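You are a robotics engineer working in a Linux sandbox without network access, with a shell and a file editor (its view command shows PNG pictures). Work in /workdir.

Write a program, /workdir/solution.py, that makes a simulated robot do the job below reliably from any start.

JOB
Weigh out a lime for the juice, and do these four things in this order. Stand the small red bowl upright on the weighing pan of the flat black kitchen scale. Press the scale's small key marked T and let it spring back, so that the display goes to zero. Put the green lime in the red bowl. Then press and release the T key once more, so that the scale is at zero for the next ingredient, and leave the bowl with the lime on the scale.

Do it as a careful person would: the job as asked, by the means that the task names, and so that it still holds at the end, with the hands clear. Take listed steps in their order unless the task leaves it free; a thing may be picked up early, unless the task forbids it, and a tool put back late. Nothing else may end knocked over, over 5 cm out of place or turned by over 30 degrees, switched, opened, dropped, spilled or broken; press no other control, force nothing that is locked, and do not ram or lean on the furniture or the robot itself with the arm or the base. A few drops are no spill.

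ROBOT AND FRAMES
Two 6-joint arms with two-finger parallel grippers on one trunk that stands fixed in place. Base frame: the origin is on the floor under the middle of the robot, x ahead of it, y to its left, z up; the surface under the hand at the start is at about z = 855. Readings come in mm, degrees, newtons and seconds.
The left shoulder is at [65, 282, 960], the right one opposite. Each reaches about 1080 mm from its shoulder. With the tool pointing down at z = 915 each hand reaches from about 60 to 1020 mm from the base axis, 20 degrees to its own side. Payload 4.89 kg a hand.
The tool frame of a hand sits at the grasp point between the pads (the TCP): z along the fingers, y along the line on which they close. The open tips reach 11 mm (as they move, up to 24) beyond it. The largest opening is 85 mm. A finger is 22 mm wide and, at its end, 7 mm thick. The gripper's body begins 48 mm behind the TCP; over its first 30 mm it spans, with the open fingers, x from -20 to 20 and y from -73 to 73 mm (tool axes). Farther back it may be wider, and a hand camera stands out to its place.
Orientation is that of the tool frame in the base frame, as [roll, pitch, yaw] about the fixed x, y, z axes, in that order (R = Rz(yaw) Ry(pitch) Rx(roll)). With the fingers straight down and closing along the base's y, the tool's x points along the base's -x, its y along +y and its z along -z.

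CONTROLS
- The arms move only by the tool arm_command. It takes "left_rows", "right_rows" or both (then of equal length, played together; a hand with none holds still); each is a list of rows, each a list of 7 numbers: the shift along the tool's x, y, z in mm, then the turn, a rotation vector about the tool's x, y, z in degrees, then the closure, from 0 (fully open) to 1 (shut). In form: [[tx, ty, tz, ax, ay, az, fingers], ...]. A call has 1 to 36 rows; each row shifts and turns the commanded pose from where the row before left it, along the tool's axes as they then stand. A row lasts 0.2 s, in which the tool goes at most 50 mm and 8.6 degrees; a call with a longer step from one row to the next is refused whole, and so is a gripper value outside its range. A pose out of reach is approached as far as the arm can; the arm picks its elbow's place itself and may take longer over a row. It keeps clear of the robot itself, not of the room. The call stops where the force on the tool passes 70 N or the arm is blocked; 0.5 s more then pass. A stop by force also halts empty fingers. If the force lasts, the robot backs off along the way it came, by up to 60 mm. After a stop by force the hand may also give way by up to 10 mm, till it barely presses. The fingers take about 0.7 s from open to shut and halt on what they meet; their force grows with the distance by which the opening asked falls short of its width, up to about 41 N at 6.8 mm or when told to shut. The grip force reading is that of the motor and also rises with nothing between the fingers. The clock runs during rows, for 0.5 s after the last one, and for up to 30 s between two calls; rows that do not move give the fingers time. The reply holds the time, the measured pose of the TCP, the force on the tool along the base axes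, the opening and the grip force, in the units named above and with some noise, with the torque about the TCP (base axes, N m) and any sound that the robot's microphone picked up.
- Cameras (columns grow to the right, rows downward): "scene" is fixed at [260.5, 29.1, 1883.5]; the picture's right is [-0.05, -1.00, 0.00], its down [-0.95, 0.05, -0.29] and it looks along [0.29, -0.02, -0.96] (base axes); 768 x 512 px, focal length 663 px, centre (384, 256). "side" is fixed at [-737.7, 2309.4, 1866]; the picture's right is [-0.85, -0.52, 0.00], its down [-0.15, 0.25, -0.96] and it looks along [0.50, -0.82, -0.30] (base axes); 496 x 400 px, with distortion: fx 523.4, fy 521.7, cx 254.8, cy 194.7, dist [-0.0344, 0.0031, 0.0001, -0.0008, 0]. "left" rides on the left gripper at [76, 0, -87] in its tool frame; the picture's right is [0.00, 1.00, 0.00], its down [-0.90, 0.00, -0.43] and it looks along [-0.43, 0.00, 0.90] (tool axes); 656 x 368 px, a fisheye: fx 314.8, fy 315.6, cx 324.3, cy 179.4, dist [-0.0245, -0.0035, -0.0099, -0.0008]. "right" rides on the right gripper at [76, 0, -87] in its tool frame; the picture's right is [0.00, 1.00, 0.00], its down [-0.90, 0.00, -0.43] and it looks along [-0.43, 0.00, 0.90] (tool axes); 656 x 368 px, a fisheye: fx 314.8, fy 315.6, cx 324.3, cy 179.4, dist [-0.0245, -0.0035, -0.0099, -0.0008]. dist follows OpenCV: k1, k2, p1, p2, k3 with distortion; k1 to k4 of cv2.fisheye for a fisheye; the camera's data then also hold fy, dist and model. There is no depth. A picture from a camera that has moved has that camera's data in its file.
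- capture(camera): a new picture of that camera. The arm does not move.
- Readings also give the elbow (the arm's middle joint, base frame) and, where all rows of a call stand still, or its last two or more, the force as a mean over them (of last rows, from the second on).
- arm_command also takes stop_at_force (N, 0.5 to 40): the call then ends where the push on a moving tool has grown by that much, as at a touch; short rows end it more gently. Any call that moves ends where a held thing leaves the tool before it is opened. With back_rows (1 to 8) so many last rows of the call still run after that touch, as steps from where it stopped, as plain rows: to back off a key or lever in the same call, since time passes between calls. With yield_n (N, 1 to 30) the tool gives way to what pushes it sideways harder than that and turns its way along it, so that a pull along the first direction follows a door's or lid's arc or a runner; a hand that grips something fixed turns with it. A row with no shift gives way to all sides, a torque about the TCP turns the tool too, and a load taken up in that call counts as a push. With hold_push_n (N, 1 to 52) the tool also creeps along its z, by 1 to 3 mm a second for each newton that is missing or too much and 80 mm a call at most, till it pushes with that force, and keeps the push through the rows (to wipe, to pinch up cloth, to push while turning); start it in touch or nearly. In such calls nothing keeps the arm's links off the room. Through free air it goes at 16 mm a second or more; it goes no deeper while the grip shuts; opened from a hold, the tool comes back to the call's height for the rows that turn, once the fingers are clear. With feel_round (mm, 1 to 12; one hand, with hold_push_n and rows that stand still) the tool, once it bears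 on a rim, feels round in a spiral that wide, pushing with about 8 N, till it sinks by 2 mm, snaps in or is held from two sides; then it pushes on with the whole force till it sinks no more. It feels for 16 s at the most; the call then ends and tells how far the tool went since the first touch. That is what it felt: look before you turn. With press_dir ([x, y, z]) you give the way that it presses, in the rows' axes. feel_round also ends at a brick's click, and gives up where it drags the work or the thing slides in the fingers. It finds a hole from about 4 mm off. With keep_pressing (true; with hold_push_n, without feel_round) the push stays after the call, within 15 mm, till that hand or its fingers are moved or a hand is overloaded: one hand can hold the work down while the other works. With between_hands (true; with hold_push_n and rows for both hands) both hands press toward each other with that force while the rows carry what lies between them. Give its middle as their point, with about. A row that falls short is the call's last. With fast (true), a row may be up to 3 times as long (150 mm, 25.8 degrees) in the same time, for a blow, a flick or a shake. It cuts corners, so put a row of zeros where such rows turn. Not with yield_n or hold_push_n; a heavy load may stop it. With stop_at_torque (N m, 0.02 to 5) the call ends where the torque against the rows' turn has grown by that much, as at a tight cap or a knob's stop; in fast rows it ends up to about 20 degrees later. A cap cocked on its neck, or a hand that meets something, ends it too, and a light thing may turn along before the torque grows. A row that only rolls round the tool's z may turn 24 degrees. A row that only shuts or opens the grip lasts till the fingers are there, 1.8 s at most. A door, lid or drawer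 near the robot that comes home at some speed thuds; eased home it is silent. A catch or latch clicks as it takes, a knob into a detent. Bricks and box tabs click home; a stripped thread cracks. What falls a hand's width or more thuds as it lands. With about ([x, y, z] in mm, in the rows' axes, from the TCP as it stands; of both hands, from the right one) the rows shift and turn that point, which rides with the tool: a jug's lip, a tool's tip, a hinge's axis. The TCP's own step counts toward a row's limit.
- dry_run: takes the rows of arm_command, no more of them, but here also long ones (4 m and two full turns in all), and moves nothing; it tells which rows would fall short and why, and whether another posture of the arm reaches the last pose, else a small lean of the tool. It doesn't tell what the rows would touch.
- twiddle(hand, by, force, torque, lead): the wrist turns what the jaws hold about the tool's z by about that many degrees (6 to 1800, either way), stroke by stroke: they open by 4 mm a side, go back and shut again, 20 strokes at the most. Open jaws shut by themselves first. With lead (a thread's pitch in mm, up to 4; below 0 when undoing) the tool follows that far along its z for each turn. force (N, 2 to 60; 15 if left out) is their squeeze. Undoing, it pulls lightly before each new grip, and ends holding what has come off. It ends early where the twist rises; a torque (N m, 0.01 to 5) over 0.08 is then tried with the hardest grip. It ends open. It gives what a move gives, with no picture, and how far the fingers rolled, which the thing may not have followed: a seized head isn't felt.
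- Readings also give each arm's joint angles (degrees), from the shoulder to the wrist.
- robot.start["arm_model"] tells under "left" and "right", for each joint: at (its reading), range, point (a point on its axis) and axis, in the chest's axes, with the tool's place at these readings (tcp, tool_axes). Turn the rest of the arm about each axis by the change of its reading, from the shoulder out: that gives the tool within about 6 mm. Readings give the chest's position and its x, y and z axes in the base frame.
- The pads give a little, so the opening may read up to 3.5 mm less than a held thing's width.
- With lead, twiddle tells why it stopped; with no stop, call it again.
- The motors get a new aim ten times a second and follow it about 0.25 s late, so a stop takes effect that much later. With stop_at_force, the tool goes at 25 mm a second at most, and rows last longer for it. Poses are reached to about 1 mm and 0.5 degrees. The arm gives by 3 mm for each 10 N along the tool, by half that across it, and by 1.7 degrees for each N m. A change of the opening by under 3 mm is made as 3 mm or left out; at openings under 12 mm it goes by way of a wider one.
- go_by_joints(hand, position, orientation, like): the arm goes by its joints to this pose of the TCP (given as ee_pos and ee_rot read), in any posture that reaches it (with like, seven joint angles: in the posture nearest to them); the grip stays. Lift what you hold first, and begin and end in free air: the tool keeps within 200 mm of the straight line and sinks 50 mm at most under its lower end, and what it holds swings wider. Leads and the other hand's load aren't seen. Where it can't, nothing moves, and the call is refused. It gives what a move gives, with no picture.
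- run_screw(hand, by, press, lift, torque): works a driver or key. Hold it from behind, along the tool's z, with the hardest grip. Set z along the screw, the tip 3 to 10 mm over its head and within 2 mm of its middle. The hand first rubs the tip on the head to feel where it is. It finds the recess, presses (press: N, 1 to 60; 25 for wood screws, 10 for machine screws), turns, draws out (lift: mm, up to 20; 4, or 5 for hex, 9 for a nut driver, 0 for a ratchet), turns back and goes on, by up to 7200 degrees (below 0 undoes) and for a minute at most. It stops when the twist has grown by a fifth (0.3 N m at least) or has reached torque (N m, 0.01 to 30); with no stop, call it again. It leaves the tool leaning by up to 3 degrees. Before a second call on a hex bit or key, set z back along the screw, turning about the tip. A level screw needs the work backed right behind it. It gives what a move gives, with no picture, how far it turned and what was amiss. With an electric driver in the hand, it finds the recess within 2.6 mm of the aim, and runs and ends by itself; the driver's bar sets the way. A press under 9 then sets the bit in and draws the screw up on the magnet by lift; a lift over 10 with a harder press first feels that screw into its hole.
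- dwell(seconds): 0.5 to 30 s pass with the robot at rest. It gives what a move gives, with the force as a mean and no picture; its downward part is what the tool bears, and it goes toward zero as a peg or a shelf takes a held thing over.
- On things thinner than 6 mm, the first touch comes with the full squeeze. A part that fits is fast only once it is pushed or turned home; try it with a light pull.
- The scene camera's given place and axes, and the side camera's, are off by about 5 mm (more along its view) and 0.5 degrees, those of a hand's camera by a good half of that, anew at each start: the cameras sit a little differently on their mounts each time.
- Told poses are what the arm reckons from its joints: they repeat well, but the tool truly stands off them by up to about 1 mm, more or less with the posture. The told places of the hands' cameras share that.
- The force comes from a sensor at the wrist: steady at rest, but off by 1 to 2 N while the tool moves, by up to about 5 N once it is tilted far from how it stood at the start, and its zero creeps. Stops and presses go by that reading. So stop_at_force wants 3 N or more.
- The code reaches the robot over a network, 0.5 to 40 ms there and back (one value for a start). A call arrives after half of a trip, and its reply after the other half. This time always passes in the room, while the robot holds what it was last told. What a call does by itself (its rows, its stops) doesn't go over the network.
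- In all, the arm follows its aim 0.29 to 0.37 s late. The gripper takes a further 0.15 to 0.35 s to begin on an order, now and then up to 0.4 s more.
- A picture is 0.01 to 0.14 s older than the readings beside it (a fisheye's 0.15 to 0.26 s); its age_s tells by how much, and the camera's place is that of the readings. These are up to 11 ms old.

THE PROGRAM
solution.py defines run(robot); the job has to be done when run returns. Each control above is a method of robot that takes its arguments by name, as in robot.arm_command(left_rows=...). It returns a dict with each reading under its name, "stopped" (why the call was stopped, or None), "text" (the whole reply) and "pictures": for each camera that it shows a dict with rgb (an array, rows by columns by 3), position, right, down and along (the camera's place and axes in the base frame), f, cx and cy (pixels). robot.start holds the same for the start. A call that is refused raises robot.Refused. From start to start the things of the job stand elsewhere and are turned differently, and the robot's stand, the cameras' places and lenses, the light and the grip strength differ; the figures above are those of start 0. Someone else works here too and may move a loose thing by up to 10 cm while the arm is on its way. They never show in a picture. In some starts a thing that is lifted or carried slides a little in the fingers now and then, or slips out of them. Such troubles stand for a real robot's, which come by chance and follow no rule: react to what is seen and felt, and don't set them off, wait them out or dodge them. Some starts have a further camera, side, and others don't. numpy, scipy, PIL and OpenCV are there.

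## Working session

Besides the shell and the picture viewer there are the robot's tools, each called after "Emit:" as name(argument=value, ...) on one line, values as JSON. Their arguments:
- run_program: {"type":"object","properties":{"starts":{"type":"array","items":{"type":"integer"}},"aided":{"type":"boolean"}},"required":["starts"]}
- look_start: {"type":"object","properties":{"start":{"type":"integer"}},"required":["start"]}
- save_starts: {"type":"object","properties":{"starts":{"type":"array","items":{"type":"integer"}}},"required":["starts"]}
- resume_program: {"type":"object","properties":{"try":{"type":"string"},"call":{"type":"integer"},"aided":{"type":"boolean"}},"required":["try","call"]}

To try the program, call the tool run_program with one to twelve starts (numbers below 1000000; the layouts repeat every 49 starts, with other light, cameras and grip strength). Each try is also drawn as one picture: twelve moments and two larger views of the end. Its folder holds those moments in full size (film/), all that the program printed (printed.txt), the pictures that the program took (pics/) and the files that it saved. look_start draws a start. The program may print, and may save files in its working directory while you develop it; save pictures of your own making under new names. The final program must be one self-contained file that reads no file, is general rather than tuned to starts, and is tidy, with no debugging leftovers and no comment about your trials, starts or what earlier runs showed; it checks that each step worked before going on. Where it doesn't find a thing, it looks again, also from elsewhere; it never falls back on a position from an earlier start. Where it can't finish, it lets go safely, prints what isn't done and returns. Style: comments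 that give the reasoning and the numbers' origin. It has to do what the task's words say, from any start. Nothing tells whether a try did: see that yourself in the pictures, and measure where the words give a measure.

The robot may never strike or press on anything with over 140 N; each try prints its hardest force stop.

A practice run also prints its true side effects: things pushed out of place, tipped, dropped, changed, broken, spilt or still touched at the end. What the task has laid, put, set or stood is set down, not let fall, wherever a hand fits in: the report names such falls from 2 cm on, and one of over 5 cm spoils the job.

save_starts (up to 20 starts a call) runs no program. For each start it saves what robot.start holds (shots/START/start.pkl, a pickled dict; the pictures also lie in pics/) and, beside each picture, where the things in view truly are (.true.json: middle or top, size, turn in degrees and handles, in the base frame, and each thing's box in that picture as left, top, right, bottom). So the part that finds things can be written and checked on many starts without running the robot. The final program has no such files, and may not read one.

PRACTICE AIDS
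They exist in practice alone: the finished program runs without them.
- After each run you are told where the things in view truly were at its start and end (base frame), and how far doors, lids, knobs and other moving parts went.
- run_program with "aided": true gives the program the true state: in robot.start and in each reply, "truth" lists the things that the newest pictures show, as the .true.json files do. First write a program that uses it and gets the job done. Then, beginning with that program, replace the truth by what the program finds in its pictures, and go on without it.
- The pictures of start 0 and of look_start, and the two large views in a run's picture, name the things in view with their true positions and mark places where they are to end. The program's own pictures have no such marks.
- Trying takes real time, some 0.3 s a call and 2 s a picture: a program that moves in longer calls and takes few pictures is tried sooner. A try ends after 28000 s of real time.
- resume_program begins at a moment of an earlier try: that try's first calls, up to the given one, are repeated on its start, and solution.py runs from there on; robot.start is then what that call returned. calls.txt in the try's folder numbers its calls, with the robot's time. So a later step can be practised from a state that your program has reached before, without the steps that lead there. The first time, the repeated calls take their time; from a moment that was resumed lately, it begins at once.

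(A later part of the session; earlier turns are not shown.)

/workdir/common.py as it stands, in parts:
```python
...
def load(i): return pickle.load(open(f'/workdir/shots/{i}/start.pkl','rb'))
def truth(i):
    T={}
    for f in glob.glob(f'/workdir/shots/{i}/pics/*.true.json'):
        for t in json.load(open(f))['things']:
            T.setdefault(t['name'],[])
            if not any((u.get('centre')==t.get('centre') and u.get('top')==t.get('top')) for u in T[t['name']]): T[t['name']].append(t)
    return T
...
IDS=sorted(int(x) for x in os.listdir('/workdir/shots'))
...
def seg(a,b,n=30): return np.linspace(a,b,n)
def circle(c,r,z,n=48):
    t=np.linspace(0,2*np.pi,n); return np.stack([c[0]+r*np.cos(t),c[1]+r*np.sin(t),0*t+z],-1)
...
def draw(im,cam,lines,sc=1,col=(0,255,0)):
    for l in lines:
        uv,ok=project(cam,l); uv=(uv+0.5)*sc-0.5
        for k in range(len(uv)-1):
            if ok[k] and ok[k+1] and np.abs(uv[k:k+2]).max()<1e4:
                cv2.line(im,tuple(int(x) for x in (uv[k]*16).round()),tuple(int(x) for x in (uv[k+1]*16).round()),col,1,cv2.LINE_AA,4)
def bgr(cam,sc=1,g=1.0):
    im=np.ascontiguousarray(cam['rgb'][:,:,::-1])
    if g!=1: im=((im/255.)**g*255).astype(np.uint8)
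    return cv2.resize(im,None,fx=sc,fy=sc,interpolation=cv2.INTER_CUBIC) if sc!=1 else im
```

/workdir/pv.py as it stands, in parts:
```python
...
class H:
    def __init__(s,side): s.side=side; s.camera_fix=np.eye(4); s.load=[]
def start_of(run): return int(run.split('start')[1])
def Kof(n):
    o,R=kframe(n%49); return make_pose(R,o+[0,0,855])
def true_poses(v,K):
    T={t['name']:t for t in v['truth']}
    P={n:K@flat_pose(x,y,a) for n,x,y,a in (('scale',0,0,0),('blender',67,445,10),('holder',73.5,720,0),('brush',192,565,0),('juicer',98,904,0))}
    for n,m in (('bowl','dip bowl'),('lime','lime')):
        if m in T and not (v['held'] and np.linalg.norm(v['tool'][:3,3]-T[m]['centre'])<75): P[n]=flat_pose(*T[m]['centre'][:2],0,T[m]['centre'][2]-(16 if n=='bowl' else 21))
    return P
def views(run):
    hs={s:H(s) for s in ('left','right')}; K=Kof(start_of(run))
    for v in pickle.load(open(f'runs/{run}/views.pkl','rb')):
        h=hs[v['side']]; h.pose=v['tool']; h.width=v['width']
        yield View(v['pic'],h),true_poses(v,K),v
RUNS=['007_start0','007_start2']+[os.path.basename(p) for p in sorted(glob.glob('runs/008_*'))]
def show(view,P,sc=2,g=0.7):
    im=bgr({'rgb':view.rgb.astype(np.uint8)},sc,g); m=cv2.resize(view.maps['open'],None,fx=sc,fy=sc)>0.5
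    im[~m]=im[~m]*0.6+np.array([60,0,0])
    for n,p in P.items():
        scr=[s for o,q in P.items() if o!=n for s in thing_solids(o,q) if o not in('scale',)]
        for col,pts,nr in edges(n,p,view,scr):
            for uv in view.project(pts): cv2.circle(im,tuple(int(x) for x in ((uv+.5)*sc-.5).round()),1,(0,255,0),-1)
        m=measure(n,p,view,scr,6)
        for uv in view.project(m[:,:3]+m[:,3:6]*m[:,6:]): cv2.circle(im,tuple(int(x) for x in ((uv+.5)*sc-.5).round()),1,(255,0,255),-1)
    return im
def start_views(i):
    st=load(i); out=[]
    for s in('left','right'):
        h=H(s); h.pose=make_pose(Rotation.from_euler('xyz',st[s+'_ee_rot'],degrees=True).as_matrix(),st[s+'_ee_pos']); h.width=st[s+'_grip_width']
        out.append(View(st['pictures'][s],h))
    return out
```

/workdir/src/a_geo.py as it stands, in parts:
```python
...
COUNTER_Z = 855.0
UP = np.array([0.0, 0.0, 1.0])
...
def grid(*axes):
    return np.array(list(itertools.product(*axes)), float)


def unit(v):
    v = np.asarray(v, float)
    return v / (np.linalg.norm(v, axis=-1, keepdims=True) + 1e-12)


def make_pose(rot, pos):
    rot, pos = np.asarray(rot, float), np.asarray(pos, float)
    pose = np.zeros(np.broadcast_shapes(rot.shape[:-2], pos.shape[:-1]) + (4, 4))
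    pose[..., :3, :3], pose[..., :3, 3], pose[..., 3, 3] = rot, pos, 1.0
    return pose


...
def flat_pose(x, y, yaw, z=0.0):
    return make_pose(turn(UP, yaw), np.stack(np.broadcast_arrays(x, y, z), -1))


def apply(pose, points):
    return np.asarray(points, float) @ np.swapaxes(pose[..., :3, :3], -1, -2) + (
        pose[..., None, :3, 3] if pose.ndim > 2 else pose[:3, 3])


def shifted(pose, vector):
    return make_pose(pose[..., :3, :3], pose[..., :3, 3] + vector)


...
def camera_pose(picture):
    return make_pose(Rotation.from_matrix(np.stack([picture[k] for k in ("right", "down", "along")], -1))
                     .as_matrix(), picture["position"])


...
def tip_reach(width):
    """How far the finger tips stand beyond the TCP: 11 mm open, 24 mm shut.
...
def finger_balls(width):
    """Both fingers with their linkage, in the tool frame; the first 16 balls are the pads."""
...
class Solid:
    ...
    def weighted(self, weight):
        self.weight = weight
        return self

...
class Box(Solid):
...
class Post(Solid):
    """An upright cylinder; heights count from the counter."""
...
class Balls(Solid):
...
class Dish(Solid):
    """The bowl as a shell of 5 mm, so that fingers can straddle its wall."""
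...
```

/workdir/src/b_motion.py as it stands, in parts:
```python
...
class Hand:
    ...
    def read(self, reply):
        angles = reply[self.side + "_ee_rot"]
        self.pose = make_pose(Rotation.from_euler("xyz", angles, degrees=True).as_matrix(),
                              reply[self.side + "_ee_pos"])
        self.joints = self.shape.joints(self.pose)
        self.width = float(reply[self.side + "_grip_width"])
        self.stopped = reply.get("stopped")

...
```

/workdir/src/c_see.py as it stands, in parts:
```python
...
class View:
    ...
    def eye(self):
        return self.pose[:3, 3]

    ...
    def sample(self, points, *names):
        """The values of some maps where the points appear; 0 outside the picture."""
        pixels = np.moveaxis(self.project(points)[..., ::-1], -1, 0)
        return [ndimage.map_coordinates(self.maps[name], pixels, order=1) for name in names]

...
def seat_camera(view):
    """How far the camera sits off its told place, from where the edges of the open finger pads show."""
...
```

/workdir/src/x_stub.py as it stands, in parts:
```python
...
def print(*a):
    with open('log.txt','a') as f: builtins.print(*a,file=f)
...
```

View /workdir/v/a.png

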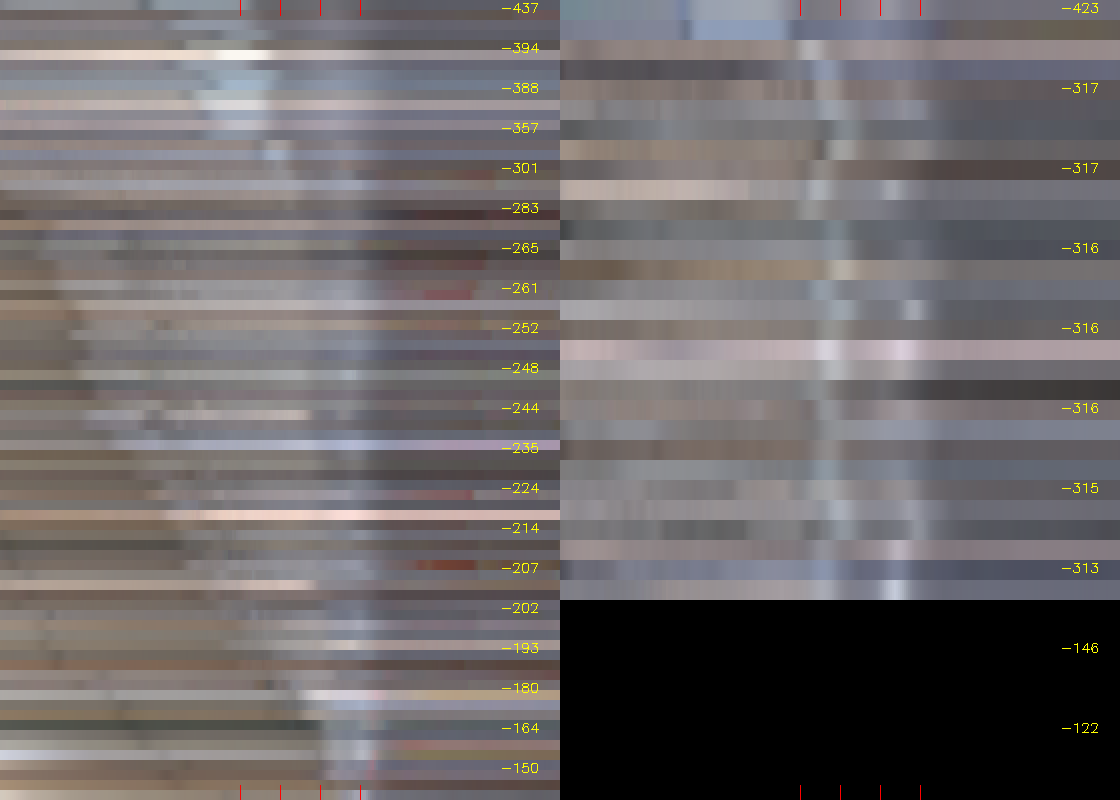

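```bash
cd /workdir && cat >> src/c_see.py <<'EOF'


def counter_edge(views, headings, distances):
    """The frame of the counter's front edge (x inward), and how clearly that edge shows.

    The edge is rounded and catches the light; 12 mm farther in, the flat top begins and is darker.
    """
    best = None, -math.inf
    points = grid(range(-900, 901, 30), distances, (0,))[:, [1, 0, 2]].reshape(-1, len(distances), 3)
    gap = round(5 / (distances[1] - distances[0]))
    for heading in headings:
        frame, total, count = flat_pose(0, 0, heading, COUNTER_Z), 0, 10
        for view in views:
            usable, bright = view.sample(apply(frame, points), "open", "bright")
            near = np.linalg.norm(apply(frame, points[:, gap:-gap]) - view.eye, axis=-1) < 700
            usable = near & (np.minimum(usable[:, :-2 * gap], usable[:, 2 * gap:]) > 0.9)
            total = total + (np.clip(bright[:, :-2 * gap] - bright[:, 2 * gap:], -0.25, 0.25) * usable).sum(0)
            count = count + usable.sum(0)
        # The cupboard's front has such lines too, but another one always follows closely behind them.
        fall = total / count
        following = ndimage.maximum_filter1d(np.abs(np.append(fall[2 * gap:], np.zeros(2 * gap))), 7 * gap,
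                                             origin=-(7 * gap // 2))
        score = (fall - 0.7 * following) * np.sqrt(count)
        if score.max() > best[1]:
            best = frame @ flat_pose(distances[gap + np.argmax(score)] - 12, 0, 0), score.max()
    return best
EOF
cat > t7.py <<'EOF'
from pv import *
t=time.time()
for i in IDS:
    K=Kof(i); V=start_views(i)
    for v in V: v.hand.camera_fix=make_pose(np.eye(3),seat_camera(v))
    F,sc=counter_edge(V,np.arange(-75,75.1,1.5),np.arange(200,900,2.5))
    h=math.degrees(math.atan2(F[1,0],F[0,0])); d=F[:3,3]@F[:3,0]
    F,sc2=counter_edge(V,h+np.arange(-2,2.01,0.2),d+np.arange(-40,90,1.0))
    D=np.linalg.inv(K)@F
    a=math.degrees(D[1,0]); print(f'{i}: {sc:.2f} {sc2:.2f} a {a:.1f} x {D[0,3]-D[1,0]*(350-D[1,3]):.0f}',end=' | ' if IDS.index(i)%4!=3 else '\n')
print(time.time()-t)
EOF
python3 t7.py
```

```text
0: 1.21 1.24 a -0.0 x -148 | 1: 1.36 1.39 a -0.0 x -146 | 2: 1.52 1.52 a -0.0 x -150 | 3: 1.34 1.39 a -0.2 x -147
4: 1.30 1.30 a -0.0 x -148 | 5: 1.40 1.41 a -0.0 x -148 | 6: 1.34 1.38 a -0.2 x -148 | 7: 1.33 1.34 a -0.2 x -150
8: 1.32 1.35 a 0.2 x -149 | 9: 1.49 1.48 a -0.0 x -150 | 10: 1.23 1.29 a -0.2 x -150 | 11: 1.07 1.21 a -0.4 x -149
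12: 1.36 1.39 a -0.0 x -148 | 13: 1.53 1.53 a -0.0 x -150 | 14: 1.23 1.23 a -0.0 x -150 | 15: 1.26 1.29 a -0.0 x -151
16: 1.30 1.33 a -0.2 x -149 | 17: 1.49 1.47 a -0.0 x -150 | 18: 1.18 1.23 a 0.2 x -150 | 19: 1.13 1.28 a 0.4 x -150
20: 1.31 1.34 a -0.2 x -148 | 21: 1.27 1.27 a -0.0 x -148 | 22: 1.41 1.39 a -0.0 x -148 | 23: 1.50 1.49 a -0.0 x -150
24: 0.77 0.90 a -0.4 x -152 | 25: 1.35 1.33 a -0.0 x -151 | 26: 1.34 1.33 a -0.0 x -150 | 27: 1.41 1.47 a -0.2 x -151
28: 1.31 1.31 a -0.0 x -148 | 29: 1.50 1.49 a -0.0 x -150 | 30: 1.35 1.38 a 0.2 x -151 | 31: 1.11 1.20 a 0.2 x -150
32: 1.49 1.48 a -0.0 x -150 | 33: 1.60 1.60 a 0.2 x -149 | 34: 1.42 1.44 a 0.2 x -148 | 35: 1.35 1.39 a -0.0 x -148
36: 1.46 1.46 a 0.2 x -148 | 37: 1.52 1.52 a -0.0 x -152 | 38: 1.45 1.48 a -0.0 x -150 | 39: 1.05 1.09 a 0.0 x -151
40: 1.43 1.43 a -0.0 x -148 | 41: 1.44 1.45 a -0.0 x -151 | 42: 1.59 1.58 a -0.0 x -148 | 43: 1.42 1.43 a -0.0 x -151
44: 1.04 1.28 a 0.4 x -149 | 45: 1.39 1.48 a 0.2 x -149 | 46: 1.18 1.18 a -0.0 x -150 | 47: 1.23 1.27 a -0.0 x -151
48: 1.17 1.21 a -0.2 x -150 | 49: 1.19 1.19 a -0.0 x -149 | 50: 1.21 1.33 a 0.2 x -148 | 73: 0.60 0.69 a 27.5 x 1
88: 0.88 0.99 a 0.8 x -150 | 30.468381881713867
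```

```bash
cd /workdir && cat > t7.py <<'EOF'
from pv import *
from common import draw,seg
ims=[]
for i in (73,88):
    K=Kof(i); V=start_views(i); st=load(i)
    for v in V: v.hand.camera_fix=make_pose(np.eye(3),seat_camera(v))
    F,sc=counter_edge(V,np.arange(-75,75.1,1.5),np.arange(200,900,2.5))
    h=math.degrees(math.atan2(K[1,0],K[0,0])); d=K[:3,3]@K[:3,0]-150
    G,sc2=counter_edge(V,h+np.arange(-2,2.01,0.2),d+np.arange(-40,90,1.0)); print(sc,sc2,h,d)
    row=[]
    for v,s in zip(V,('left','right')):
        im=bgr(st['pictures'][s],1,0.7); im[v.maps['open']==0]//=2
        draw(im,st['pictures'][s],[apply(F,seg([12,-900,0],[12,900,0],100))],1,(0,0,255)); row.append(im)
    ims.append(np.hstack(row))
cv2.imwrite('v/a.png',np.vstack(ims))
EOF
python3 t7.py
```

```text
0.6027957495268401 0.6374772666477394 45.0 548.6214998123089
0.8808206604630063 0.9967209954562884 -45.0 547.9143930311224
```

View /workdir/v/a.png

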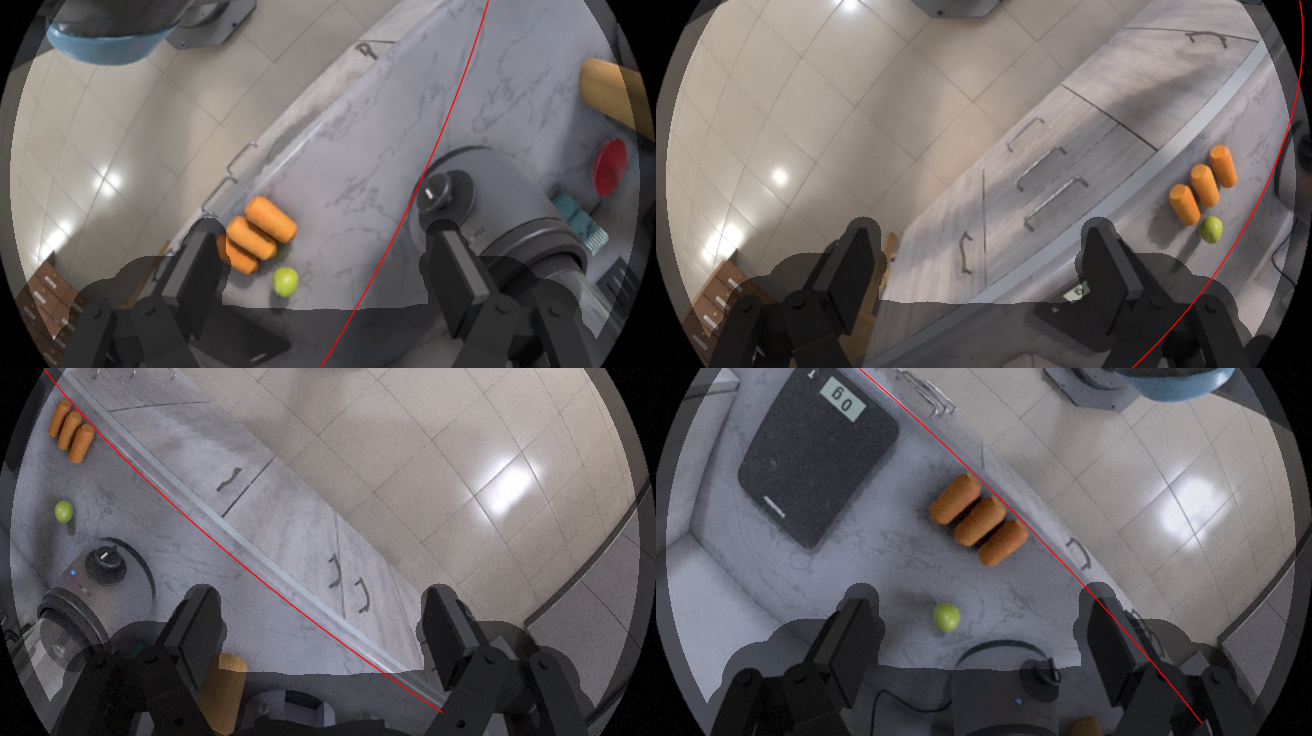

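```bash
cd /workdir && cat > src/c_see.py <<'EOF'


# ---------------------------------------------------------------------------
# Pictures
# ---------------------------------------------------------------------------

def ramp(value, low, high):
    return np.clip((value - low) / (high - low), 0, 1)


class View:
    """One picture of a hand's camera, as maps that tell how well each pixel fits a colour."""

    def __init__(self, picture, hand, screens=()):
        self.hand, self.screens = hand, list(screens)
        self.lens = {key: picture[key] for key in ("f", "fy", "cx", "cy", "dist")}
        self.told = camera_pose(picture)
        rgb = cv2.GaussianBlur(picture["rgb"].astype(np.float32), (0, 0), 0.7)
        height, width = rgb.shape[:2]

        # Of no use are the corners outside the fisheye's circle, the gripper's housing
        # at the lower border, and the fingers.
        rows, columns = np.mgrid[:height, :width]
        blind = (np.hypot(columns - picture["cx"], rows - picture["cy"]) > 0.48 * width) | (rows > 0.93 * height)
        balls = finger_balls(np.clip(hand.width, 0, 85))
        centres = apply(hand.pose, balls[:, :3])
        sizes = picture["f"] * (1.3 * balls[:, 3] + 2) / np.linalg.norm(centres - self.eye, axis=1)
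        fingers = np.zeros((height, width), np.uint8)
        for pixel, size in zip(self.project(centres), sizes):
            cv2.circle(fingers, tuple(int(value) for value in pixel), int(size), 1, -1)
        blind |= cv2.morphologyEx(fingers, cv2.MORPH_CLOSE, np.ones((13, 13), np.uint8)) > 0

        # Ratios of the channels don't change with the light's strength; the greys give its cast.
        log = np.log(cv2.GaussianBlur(rgb, (0, 0), 0.7) + 4)
        red, blue, bright = log[..., 0] - log[..., 1], log[..., 2] - log[..., 1], log.max(-1)
        grey = ~blind & (np.hypot(red, blue) < 0.3)
        if grey.sum() > 2000:
            red, blue = red - np.median(red[grey]), blue - np.median(blue[grey])
        # The scale and the blender's trim are about half as bright as the counter.
        bright = (bright - np.percentile(bright[~blind], 65)) / 0.6
        self.maps = dict(
            zip("rgb", cv2.split(rgb)), open=(~blind).astype(np.float32), bright=bright, dark=-bright,
            red=ramp(red + np.minimum(blue, 0), 0.25, 1.0),
            green=ramp(-blue, 0.15, 0.5) * ramp(-red, -0.25, -0.1),
            orange=ramp(-blue, 0.2, 0.5) * ramp(red, 0.1, 0.28),
            teal=ramp(-red, 0.1, 0.35) * ramp(blue, -0.25, -0.12),
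            lilac=ramp(red + blue, 0.0, 0.12) * ramp(-np.hypot(red, blue), -0.35, -0.25) * ramp(bright, -1.5, -0.5))

    @property
    def pose(self):
        return self.told @ self.hand.camera_fix

    @property
    def eye(self):
        return self.pose[:3, 3]

    def project(self, points):
        x, y, z = np.moveaxis((points - self.eye) @ self.pose[:3, :3], -1, 0)
        across = np.hypot(x, y) + 1e-9
        # The lens polynomial turns back on itself far outside the picture.
        angle = np.minimum(np.arctan2(across, z), 1.3)
        bent = angle * np.polyval([*self.lens["dist"][::-1], 1], angle ** 2) / across
        return np.stack([self.lens["cx"] + self.lens["f"] * x * bent, self.lens["cy"] + self.lens["fy"] * y * bent], -1)

    def sample(self, points, *names):
        """The values of some maps where the points appear; 0 outside the picture."""
        pixels = np.moveaxis(self.project(points)[..., ::-1], -1, 0)
        return [ndimage.map_coordinates(self.maps[name], pixels, order=1) for name in names]

    def outline(self, corners, count):
        """Points spread along the outline of a convex body, and the outward direction across the sight."""
        rays = corners - self.eye
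        ahead = unit(rays.mean(0))
        right = unit(np.cross(ahead, self.pose[:3, 1] + 0.01 * self.pose[:3, 2]))
        flat = rays @ np.stack([right, np.cross(ahead, right)], -1) / np.maximum(rays @ ahead, 1.0)[:, None]
        hull = cv2.convexHull((1e3 * flat).astype(np.float32), returnPoints=False)[:, 0]
        hull = np.append(hull, hull[0])
        length = np.concatenate([[0], np.cumsum(np.linalg.norm(np.diff(flat[hull], axis=0), axis=1))])
        ticks = (np.arange(count) + 0.5) * length[-1] / count
        points = np.stack([np.interp(ticks, length, column) for column in corners[hull].T], -1)
        along = np.diff(corners[hull], axis=0)[np.searchsorted(length, ticks) - 1]
        normals = unit(np.cross(along, points - self.eye))
        return points, normals * np.sign(((points - corners.mean(0)) * normals).sum(-1, keepdims=True))

    def hidden(self, points, solids):
        """Which points lie behind one of the solids, a held thing or the other arm."""
        rays = points[..., None, :] + np.linspace(0.03, 0.9, 30)[:, None] * (self.eye - points)[..., None, :]
        return np.any([(solid.distance(rays) < 2).any(-1) for solid in [*solids, *self.screens]]
                      + [np.zeros(points.shape[:-1], bool)], 0)


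def camera_offset(view):
    """How far the camera sits off its told place, from where the edges of the wide open fingers show."""
    # A pad is 22 x 7.5 x 37.5 mm; its light back plate begins 1.3 mm behind its face.
    corners = np.array([(11, 1.3, 0), (11, 1.3, -37.5), (11, 7.5, -37.5), (11, 7.5, 0), (11, 0, 0),
                        (-11, 0, 0), (-11, 0, -37.5)]) + [0, view.hand.width / 2, tip_reach(view.hand.width)]
    line = np.linspace(corners[:-1], corners[1:], 14)[2:-2].reshape(-1, 3)
    points = apply(view.hand.pose, np.vstack([line, line * [1, -1, 1]]))
    light = np.log(view.maps["r"] + view.maps["g"] + view.maps["b"] + 30)
    view.maps["steep"] = np.sqrt(ndimage.gaussian_gradient_magnitude(light, 0.8))
    best = np.zeros(3)
    for step in (1.0, 0.25):
        offsets = best + step * grid(range(-7, 8), range(-7, 8), range(-14, 15, 2))
        shifts = (offsets - view.hand.camera_fix[:3, 3]) @ view.pose[:3, :3].T
        fit = view.sample(points - shifts[:, None], "steep")[0].mean(1)
        best = offsets[np.argmax(fit - 0.002 * ((offsets / CAMERA_PLAY[:3]) ** 2).sum(1))]
    return best


def counter_edge(views, headings, distances):
    """The frame of the counter's front edge: x points inward, the origin is the point nearest to the robot.

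    The edge is rounded and catches the light; 12 mm farther in, the flat top begins and is darker.
    """
    points = grid(range(-900, 901, 30), distances, (0,))[:, [1, 0, 2]].reshape(-1, len(distances), 3)
    gap = round(5 / (distances[1] - distances[0]))
    frames, scores, lines = flat_pose(0, 0, headings, COUNTER_Z), [], []
    for frame in frames:
        total, count, spots = 0, 10, apply(frame, points)
        for view in views:
            usable, bright = view.sample(spots, "open", "bright")
            usable = ((np.minimum(usable[:, :-2 * gap], usable[:, 2 * gap:]) > 0.9)
                      & (np.linalg.norm(spots[:, gap:-gap] - view.eye, axis=-1) < 750))
            total = total + (np.clip(bright[:, :-2 * gap] - bright[:, 2 * gap:], -0.25, 0.25) * usable).sum(0)
            count = count + usable.sum(0)
        # The cupboard's front has such lines too, but behind each of them another one soon follows.
        fall = total / count
        following = ndimage.maximum_filter1d(np.abs(np.append(fall[2 * gap:], np.zeros(2 * gap))), 7 * gap,
                                             origin=-(7 * gap // 2))
        scores.append((fall - 0.7 * following) * np.sqrt(count))
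        lines.append((np.diff(fall) ** 2 * count[1:]).sum())
    # All those lines run the same way, which a chance streak doesn't.
    scores = np.array(scores) * (np.abs(headings - headings[np.argmax(lines)]) < 4)[:, None]
    heading, distance = np.unravel_index(np.argmax(scores), scores.shape)
    return frames[heading] @ flat_pose(distances[gap + distance] - 12, 0, 0)


# ---------------------------------------------------------------------------
# What the things look like
# ---------------------------------------------------------------------------

def lathe(*rings, count=48):
    """Corners of a round body with the given (radius, height) rings."""
    angle = np.linspace(0, 2 * np.pi, count, endpoint=False)
    return np.vstack([np.column_stack([radius * np.cos(angle), radius * np.sin(angle), np.full(count, height)])
                      for radius, height in rings])


def slab(half_x, half_y, rounding, *heights):
    corner = lathe(*((rounding, height) for height in heights), count=24)
    return np.vstack([corner + middle for middle in grid((-1, 1), (-1, 1), (0,)) * [half_x - rounding, half_y - rounding, 0]])


# A convex part: its corners, its colour, how many points of its outline are used, and the
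# greatest upward share of their outward direction (higher up, the part meets other parts).
Part = collections.namedtuple("Part", "corners colour count rising", defaults=(1.1,))
# A thing: its parts, points inside the first one's colour, half its width, and the turns that look different.
Looks = collections.namedtuple("Looks", "parts core radius turns", defaults=((0,),))

# All sizes were measured in pictures of the things; they count from the middle of the foot.
# The scale's x points away from its display, the blender's away from its dial.
SCALE_TOP, LIME_RADIUS = 18.0, 21.0
PAN, DISPLAY, KEY = np.array([(19.5, 0, SCALE_TOP), (-84.5, 0, SCALE_TOP + 0.3), (-84.5, -55, 21.0)])
LOOKS = {
    "blender": Looks([Part(lathe((71, 150), (71, 170)), "dark", 40, 0.0),
                      Part(lathe((82, 0), (82, 15)), "dark", 56, -0.1),
                      Part(lathe((27, -80))[:, ::-1] + [0, 0, 75], "dark", 20)],
                     lathe((50, 60), (50, 120), (60, 170), count=8), 86, range(-180, 180, 10)),
    "holder": Looks([Part(lathe((37, 0), (37, 170)), "orange", 48, 0.25)],
                    lathe((24, 15), (24, 85), (24, 155), count=6), 60),
    "juicer": Looks([Part(lathe((98, 15), (103, 170), (90, 240)), "lilac", 56, 0.25)],
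                    lathe((70, 60), (70, 190), count=8), 103),
    "scale": Looks([Part(slab(107, 83, 16, 11, SCALE_TOP - 1), "dark", 40),
                    Part(slab(12, 30, 0.5, 0) + DISPLAY, "bright", 28)],
                   lathe((68, SCALE_TOP), count=16), 85, range(-180, 180, 6)),
    "brush": Looks([Part(np.vstack([slab(14, 19, 8, 3, 50), slab(8, 16, 4, 115)]), "teal", 36, 0.25)],
                   lathe((12, 15), (12, 55), (12, 100), count=6), 22, range(-90, 90, 30)),
    "bowl": Looks([Part(lathe((23, 0), (33.5, 6.5), (41, 14), (46.5, 23), (50, 30.7)), "red", 48)],
                  lathe((30, 22), count=8), 50),
    "lime": Looks([Part(lathe(*((19.7 * math.sin(a), LIME_RADIUS - 20.5 * math.cos(a))
                                for a in np.linspace(0.2, 2.94, 9))), "green", 28)],
                  lathe((13, LIME_RADIUS), count=8), 20),
}


def thing_solids(name, pose):
    """The room that a thing takes up: a little more than its outline."""
    foot = pose[:3, 3]
    if name == "scale":
        return [Box(pose, [-109, -85, 0], [111, 85, 19]).weighted(2.0)]
    if name == "bowl":
        return [Dish(pose).weighted(2.5)]
    if name == "lime":
        return [Balls([foot + LIME_RADIUS * UP], [LIME_RADIUS]).weighted(1.5)]
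    if name == "holder":
        # The spoons fan out above the tube, and topple at a light touch.
        return [Post(foot, 37, 0, 210), Post(foot, 60, 205, 315)]
    if name == "brush":
        return [Post(foot, 22, 0, 120)]
    if name == "blender":
        # Foot, body, jar, dial and handle.
        return [Post(foot, 86, 0, 80), Post(foot, 81, 0, 120), Post(foot, 75, 0, 410),
                Post(apply(pose, [-90, 0, 0]), 27, 45, 105), Post(apply(pose, [16, -98, 0]), 25, 200, 370)]
    return [Post(foot, 108, 0, 430), Post(foot, 122, 50, 170)]


def edges(name, pose, view, screens):
    """For each part: its colour, and the points of its outline that nothing hides, with their directions."""
    for part in LOOKS[name].parts:
        corners = apply(pose, part.corners)
        sight = corners.mean(0) - view.eye
        # A part on a thing's side is seen only from that side.
        side = (corners.mean(0) - pose[:3, 3]) * [1, 1, 0] * (np.ptp(corners[:, 2]) > 1)
        if (np.linalg.norm(corners - view.eye, axis=1).min() > 30 and sight @ view.pose[:3, 2] > 0
                and side @ unit(sight) < 1 - 0.3 * np.linalg.norm(side)):
            points, normals = view.outline(corners, part.count)
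            keep = (normals[:, 2] < part.rising) & ~view.hidden(points, screens)
            yield part.colour, points[keep], normals[keep]


def contrast(name, pose, view, screens, shifts, spread):
    """How clearly the outline shows (up to 1) for each shift of the pose, and how many of its points are in sight."""
    total, seen = np.zeros(len(shifts)), np.zeros(len(shifts))
    for colour, points, normals in edges(name, pose, view, screens):
        pairs = points + shifts[:, None] + spread * np.array([-1, 1])[:, None, None, None] * normals
        (inner, outer), usable = view.sample(pairs, colour, "open")
        usable = usable.min(0) > 0.9
        total += (np.clip(inner - outer, -1, 1) * usable).sum(-1)
        seen += usable.sum(-1)
    # A few points in sight prove little, however well they fit.
    return total / (seen + 6), seen


def measure(name, pose, view, screens, reach):
    """Outline points with their directions, and how far out (within `reach`) the picture's edge lies from each."""
    found = [np.empty((0, 7))]
    for colour, points, normals in edges(name, pose, view, screens):
        if len(points):
            step = 0.5 * np.linalg.norm(points - view.eye, axis=1).mean() / view.lens["f"]
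            ticks = step * np.arange(-int(reach / step) - 8, int(reach / step) + 9)
            usable, values, *rgb = view.sample(points[:, None] + ticks[:, None] * normals[:, None],
                                               "open", colour, "r", "g", "b")
            # The colour's fall across 2 pixels on either side tells which edge it is...
            fall = ndimage.correlate1d(values, np.array([1, 1, 1, 1, 0, -1, -1, -1, -1]) / 4)
            fall *= ndimage.minimum_filter1d(usable, 9, mode="constant") > 0.9
            near = np.abs(np.arange(len(ticks)) - np.argmax(fall, 1)[:, None]) <= 4
            # ...and the steepest change in the picture itself tells where it is, however blurred.
            change = np.linalg.norm(ndimage.gaussian_filter1d(rgb, 1.5, order=1), axis=0)
            peak = 1 + np.argmax((change * near * (fall > 0))[:, 1:-1], 1)
            before, top, after = np.take_along_axis(change, peak[:, None] + [-1, 0, 1], 1).T
            good = (fall.max(1) > 0.3) & (top >= np.maximum(before, after))
            offset = ticks[peak] + step * (after - before) / (2 * (2 * top - before - after) + 1e-6)
            found.append(np.column_stack([points, normals, offset])[good])
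    return np.vstack(found)


# ---------------------------------------------------------------------------
# Making the sightings agree
# ---------------------------------------------------------------------------

# How far a camera may sit off its told place: mm along its axes, then radians about them.
CAMERA_PLAY = np.array([2.0, 2.0, 4.0, *np.radians([0.25] * 3)])


class Sighting:
    """A thing's outline in one view: points of the thing, and the planes of sight on which they were seen."""

    def __init__(self, name, pose, view, screens, reach):
        points, normals, offsets = np.hsplit(measure(name, pose, view, screens, reach), [3, 6])
        rays = unit(points + offsets * normals - view.eye)
        self.hand, self.told, self.points = view.hand, view.told, apply(np.linalg.inv(pose), points)
        self.planes = unit(normals - rays * (normals * rays).sum(-1, keepdims=True)) @ view.pose[:3, :3]
        # An edge is good to about a pixel, the arm's pose and a thing's sizes to about a millimetre.
        self.noise = np.hypot(np.linalg.norm(points - view.eye, axis=1) / view.lens["f"], 1.0)

    def misfit(self, pose):
        """The points' distances from their planes, and their slopes by the thing's place and the camera's."""
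        camera = self.told @ self.hand.camera_fix
        seen, normals = apply(np.linalg.inv(camera) @ pose, self.points), self.planes @ camera[:3, :3].T
        swing = np.cross(self.points @ pose[:3, :3].T, normals)[:, 2:]
        slopes = np.hstack([normals[:, :2], swing, -self.planes, np.cross(self.planes, seen)])
        return (seen * self.planes).sum(-1) / self.noise, slopes / self.noise[:, None]


class Stay:
    """A thing for as long as it stands in one place, and the sightings of it there."""

    def __init__(self, pose, sightings=()):
        self.pose, self.sightings, self.doubts = pose, list(sightings), 0


def adjust(stays, hands=()):
    """Moves the things, and the given hands' cameras on their mounts, till all sightings agree."""
    first = 3 * len(stays)
    # The fingers, 110 mm before the camera, show its offset to about a millimetre.
    by_fingers = np.hstack([np.eye(3), np.cross([0, 25, 110], np.eye(3))])
    for softness in (8.0, 4.0, 2.0, 1.5, 1.5):
        # A thing is only kept from leaping along a direction that the views leave open.
        normal = np.diag(np.append(np.tile([0.002, 0.002, 30.0], len(stays)), np.zeros(6 * len(hands))))
        pull = np.zeros(len(normal))

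        def add(columns, errors, slopes, weights):
            normal[np.ix_(columns, columns)] += slopes.T @ (weights[:, None] * slopes)
            pull[columns] += slopes.T @ (weights * errors)

        camera_columns = {hand: [*first + 6 * k + np.arange(6)] for k, hand in enumerate(hands)}
        for hand, columns in camera_columns.items():
            fix = np.append(hand.camera_fix[:3, 3], Rotation.from_matrix(hand.camera_fix[:3, :3]).as_rotvec())
            add(columns, fix, np.eye(6), CAMERA_PLAY ** -2)
            add(columns, by_fingers @ fix - np.median(hand.camera_offsets, 0), by_fingers, np.array([2.0, 4.0, 1.0]))
        for k, stay in enumerate(stays):
            for sighting in stay.sightings:
                columns = [*range(3 * k, 3 * k + 3), *camera_columns.get(sighting.hand, [])]
                errors, slopes = sighting.misfit(stay.pose)
                # Stray edges count little; a sighting's points share their errors, and count as 12 at most.
                add(columns, errors, slopes[:, :len(columns)],
                    12 / max(len(errors), 12) / (1 + (errors / softness) ** 2))
        step = -np.linalg.solve(normal, pull)
        for stay, (x, y, yaw) in zip(stays, step[:first].reshape(-1, 3)):
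            stay.pose = shifted(stay.pose, [x, y, 0]) @ flat_pose(0, 0, math.degrees(yaw))
        for hand, change in zip(hands, step[first:].reshape(-1, 6)):
            hand.camera_fix = hand.camera_fix @ make_pose(Rotation.from_rotvec(change[3:]).as_matrix(), change[:3])
EOF
cat > src/c_kitchen.py <<'EOF'


# ---------------------------------------------------------------------------
# What is known of the counter
# ---------------------------------------------------------------------------

class Kitchen:
    def __init__(self, hands):
        self.hands, self.stays, self.past = hands, {}, []

    @property
    def poses(self):
        return {name: stay.pose for name, stay in self.stays.items()}

    def set_frame(self, frame):
        self.frame = frame
        self.cells = apply(frame, grid(range(10, 440, 10), range(-1000, 1001, 10), (0,)))

    def screens(self, name):
        return [solid for other, pose in self.poses.items() if other not in (name, "scale")
                for solid in thing_solids(other, pose)]

    def grounded(self, name, spots):
        """The spots, raised to the height at which the thing's foot would rest there."""
        height, poses = np.full(len(spots), COUNTER_Z), self.poses
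        if name in ("bowl", "lime") and "scale" in poses:
            height += SCALE_TOP * np.all(np.abs(apply(np.linalg.inv(poses["scale"]), spots)[:, :2]) < (107, 83), 1)
        if name == "lime" and "bowl" in poses:
            # The bowl's floor is 4 mm thick, and flat as far as the lime rolls.
            inside = np.linalg.norm((spots - poses["bowl"][:3, 3])[:, :2], axis=1) < 40
            height[inside] = poses["bowl"][2, 3] + 4
        return np.column_stack([spots[:, :2], height])

    def best_near(self, name, pose, view, reach, turns=(0,)):
        """The pose within `reach` and the given turns at which a thing's outline shows best, and how clearly."""
        ticks = np.linspace(-reach, reach, 13)
        spots = self.grounded(name, pose[:3, 3] + grid(ticks, ticks, (0,)))
        spread = max(reach / 6, 2.0 * np.linalg.norm(pose[:3, 3] - view.eye) / view.lens["f"], 2.0)
        poses, screens = pose @ flat_pose(0, 0, np.array(turns)), self.screens(name)
        fits = np.array([contrast(name, turned, view, screens, spots - pose[:3, 3], spread)[0] for turned in poses])
        fits -= 0.0005 * np.linalg.norm(spots - pose[:3, 3], axis=1)
        turned, spot = np.unravel_index(np.argmax(fits), fits.shape)
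        return make_pose(poses[turned, :3, :3], spots[spot]), fits.max()

    def locate(self, name, view):
        """The pose anywhere on the counter at which a thing shows best in a view, and how clearly."""
        looks, spots = LOOKS[name], self.grounded(name, self.cells)
        for other, pose in self.poses.items():
            if other != name and not {name, other} <= {"scale", "bowl", "lime"}:
                apart = 0.6 * (looks.radius + LOOKS[other].radius)
                spots = spots[np.linalg.norm((spots - pose[:3, 3])[:, :2], axis=1) > apart]
        spots = spots[np.linalg.norm(spots - view.eye, axis=1) < 850]
        # Likely places have the thing's colour inside, and less of it all round.
        shares = []
        for points in (looks.core, looks.core * [2.3, 2.3, 1]):
            values, usable = view.sample(spots[:, None] + points, looks.parts[0].colour, "open")
            shares.append((np.clip(values, 0, 1.5) * usable).sum(1) / (usable.sum(1) + 1))
        likely, best = shares[0] - 0.6 * shares[1], (None, 0.0)
        for _ in range(4):
            if likely.max(initial=0) < 0.2:
                break
            spot = spots[np.argmax(likely)]
            likely[np.linalg.norm(spots - spot, axis=1) < 45] = 0
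            pose, _ = self.best_near(name, make_pose(self.frame[:3, :3], spot), view, 39, looks.turns)
            pose, _ = self.best_near(name, pose, view, 24)
            found = self.best_near(name, pose, view, 9, (-3, 0, 3) if len(looks.turns) > 1 else (0,))
            best = max(best, found, key=lambda pair: pair[1])
        return best
EOF
python3 - <<'EOF'
s=open('/workdir/pv.py').read()
s=s.replace("('scale',0,0,0)","('scale',-19.5,0,0)").replace("s.load=[]","s.load=[]; s.camera_offsets=[np.zeros(3)]").replace("im=bgr({'rgb':view.rgb.astype(np.uint8)},sc,g)","im=bgr({'rgb':np.dstack([view.maps[k] for k in 'rgb']).astype(np.uint8)},sc,g)")
s=s.replace("""        yield View(v['pic'],h),true_poses(v,K),v""","""        view=View(v['pic'],h,[Balls([v['tool'][:3,3]+20*v['tool'][:3,2]],[65])] if v['held'] else [])
        if h.width>80: h.camera_offsets=[camera_offset(view)]; h.camera_fix=make_pose(np.eye(3),h.camera_offsets[0])
        yield view,true_poses(v,K),v""")
s=s.replace("        out.append(View(st['pictures'][s],h))","        out.append(View(st['pictures'][s],h)); h.camera_offsets=[camera_offset(out[-1])]; h.camera_fix=make_pose(np.eye(3),h.camera_offsets[0])")
open('/workdir/pv.py','w').write(s)
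EOF
cat > ev.py <<'EOF'
from pv import *
part=int(sys.argv[1]); out=[]
def items():
    for run in RUNS[part::2]:
        for k,(v,P,raw) in enumerate(views(run)):
            if k<6 or k%2==0: yield run,k,Kof(start_of(run)),v,P
    for i in IDS[part::6]:
        K=Kof(i); T=truth(i); P=true_poses({'truth':[t[0] for t in T.values()],'held':False},K)
        for k,v in enumerate(start_views(i)): yield i,k,K,v,P
t=time.time()
for run,k,K,v,P in items():
    kit=Kitchen([]); kit.set_frame(K@flat_pose(-150,300,0)); kit.stays={n:Stay(p) for n,p in P.items()}
    for n in P:
        t0=time.time(); seen=contrast(n,P[n],v,kit.screens(n),np.zeros((1,3)),3)[1][0]
        tp,tf=kit.best_near(n,P[n],v,9)
        pose,fit=kit.locate(n,v)
        err=-1 if pose is None else np.linalg.norm((pose-P[n])[:3,3]); yaw=0 if pose is None else math.degrees(math.atan2(*(P[n][:3,:3].T@pose[:3,:3])[[1,0],0]))
        out.append((n,run,k,seen,tf,fit,err,yaw,np.linalg.norm(P[n][:3,3]-v.eye),time.time()-t0))
pickle.dump(out,open(f'v/ev{part}.pkl','wb')); print(time.time()-t)
EOF
cat > evp.py <<'EOF'
import pickle,numpy as np,cv2
R=pickle.load(open('v/ev0.pkl','rb'))+pickle.load(open('v/ev1.pkl','rb'))
P=[]
for n in ('blender','holder','juicer','scale','brush','bowl','lime'):
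    a=np.array([r[3:] for r in R if r[0]==n]); W,H=340,330; im=np.full((H,W,3),255,np.uint8)
    for g in range(0,11): cv2.line(im,(0,int(H-10-g*30)),(W,int(H-10-g*30)),(220,220,220) if g%5 else (120,120,120),1)
    for g in range(0,90,10): cv2.line(im,(10+g*4,0),(10+g*4,H),(230,230,230),1)
    for seen,tf,fit,err,yaw,d,t in a:
        x=int(10+seen*4+np.random.rand()*3)
        cv2.circle(im,(x,int(H-10-tf*300)),2,(0,160,0) if d<600 else (0,200,200),-1)
        if err>20 or (abs(yaw)>15 and n=='scale'): cv2.circle(im,(x,int(H-10-fit*300)),2,(0,0,255),-1)
        elif err>=0: cv2.circle(im,(x,int(H-10-fit*300)),4,(255,0,0) if abs(yaw)<20 or n!='blender' else (255,0,255),1)
    cv2.putText(im,f'{n} {a[:,-1].mean():.2f}s',(3,14),0,0.5,(0,0,0),1); im[:,0]=0; im[0]=0; P.append(im)
P.append(0*P[0]); cv2.imwrite('v/a.png',np.vstack([np.hstack(P[k:k+4]) for k in (0,4)]))
EOF
(python3 ev.py 0 & python3 ev.py 1; wait) && python3 evp.py
```

```text
130.25113987922668
135.89469480514526
```

View /workdir/v/a.png

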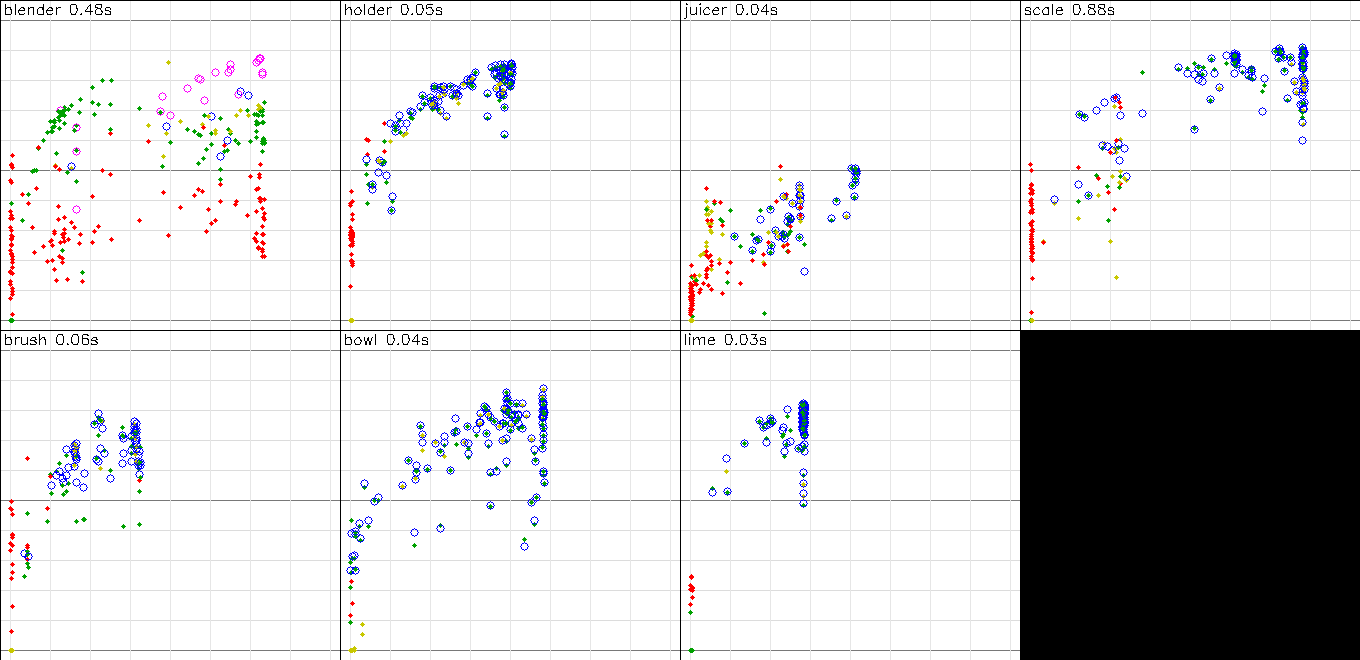

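```bash
cd /workdir && cat > t7.py <<'EOF'
from pv import *
def items():
    for run in RUNS:
        for k,(v,P,raw) in enumerate(views(run)):
            if k<3: yield run,k,Kof(start_of(run)),v,P
            else: break
LOOKS['blender']=LOOKS['blender']._replace(parts=LOOKS['blender'].parts[:2],turns=(0,))
ims=[]; R=collections.defaultdict(list)
for run,k,K,v,P in items():
    kit=Kitchen([]); kit.set_frame(K@flat_pose(-150,300,0)); kit.stays={}
    if len(ims)<4 and k==1:
        im=show(v,{'blender':P['blender']},2,0.6)
        from common import draw
        for r,z in ((27,75),(15,75)):
            for x in (-80,):
                pts=apply(P['blender'],lathe((r,x))[:,::-1]+[0,0,z])
                for uv in v.project(pts): cv2.circle(im,tuple(int(x) for x in ((uv+.5)*2-.5).round()),1,(0,255,255),-1)
        c=v.project(P['blender'][:3,3]+[0,0,90]).astype(int)*2; ims.append(im[max(c[1]-200,0):max(c[1]-200,0)+420,c[0]-170:c[0]+170])
    for nm,core in (('collar',lathe((50,165),count=12)),('collar40',lathe((40,160),count=12)),('collar60',lathe((62,160),count=12))):
        LOOKS['blender']=LOOKS['blender']._replace(core=core)
        pose,fit=kit.locate('blender',v); R[nm].append((round(fit,2),-1 if pose is None else round(np.linalg.norm((pose-P['blender'])[:3,3]))))
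for nm in R: print(nm,sum(0<=e<20 for f,e in R[nm]),len(R[nm]),[(float(f),e) for f,e in R[nm]])
cv2.imwrite('v/a.png',np.hstack(ims))
EOF
python3 t7.py
```

```text
collar 23 30 [(0.19, 303), (0.84, 1), (0.82, 3), (0.35, 985), (0.83, 3), (0.85, 4), (0.34, 1112), (0.82, 2), (0.83, 5), (0.87, 10), (0.81, 1), (0.81, 8), (0.86, 9), (0.81, 4), (0.82, 2), (0.87, 8), (0.81, 3), (0.23, 244), (0.49, 477), (0.83, 3), (0.86, 2), (0.86, 8), (0.8, 5), (0.83, 5), (0.29, 177), (0.83, 5), (0.83, 8), (0.37, 1098), (0.83, 1), (0.82, 4)]
collar40 5 30 [(0.5, 478), (0.84, 0), (0.21, 211), (0.46, 474), (0.4, 355), (0.29, 248), (0.48, 477), (0.35, 332), (0.3, 202), (0.49, 477), (0.39, 356), (0.26, 252), (0.41, 995), (0.81, 4), (0.39, 223), (0.44, 477), (0.81, 2), (0.23, 244), (0.49, 477), (0.83, 4), (0.28, 248), (0.46, 479), (0.34, 348), (0.3, 238), (0.31, 836), (0.31, 346), (0.27, 249), (0.5, 477), (0.83, 2), (0.32, 200)]
collar60 27 30 [(0.86, 6), (0.84, 0), (0.82, 3), (0.87, 2), (0.83, 3), (0.85, 6), (0.34, 1110), (0.82, 3), (0.83, 6), (0.86, 10), (0.81, 2), (0.81, 8), (0.86, 7), (0.81, 4), (0.82, 4), (0.87, 8), (0.81, 3), (0.86, 5), (0.87, 3), (0.83, 3), (0.86, 2), (0.86, 7), (0.8, 5), (0.83, 4), (0.29, 177), (0.83, 4), (0.83, 8), (0.37, 1100), (0.83, 2), (0.82, 4)]
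```

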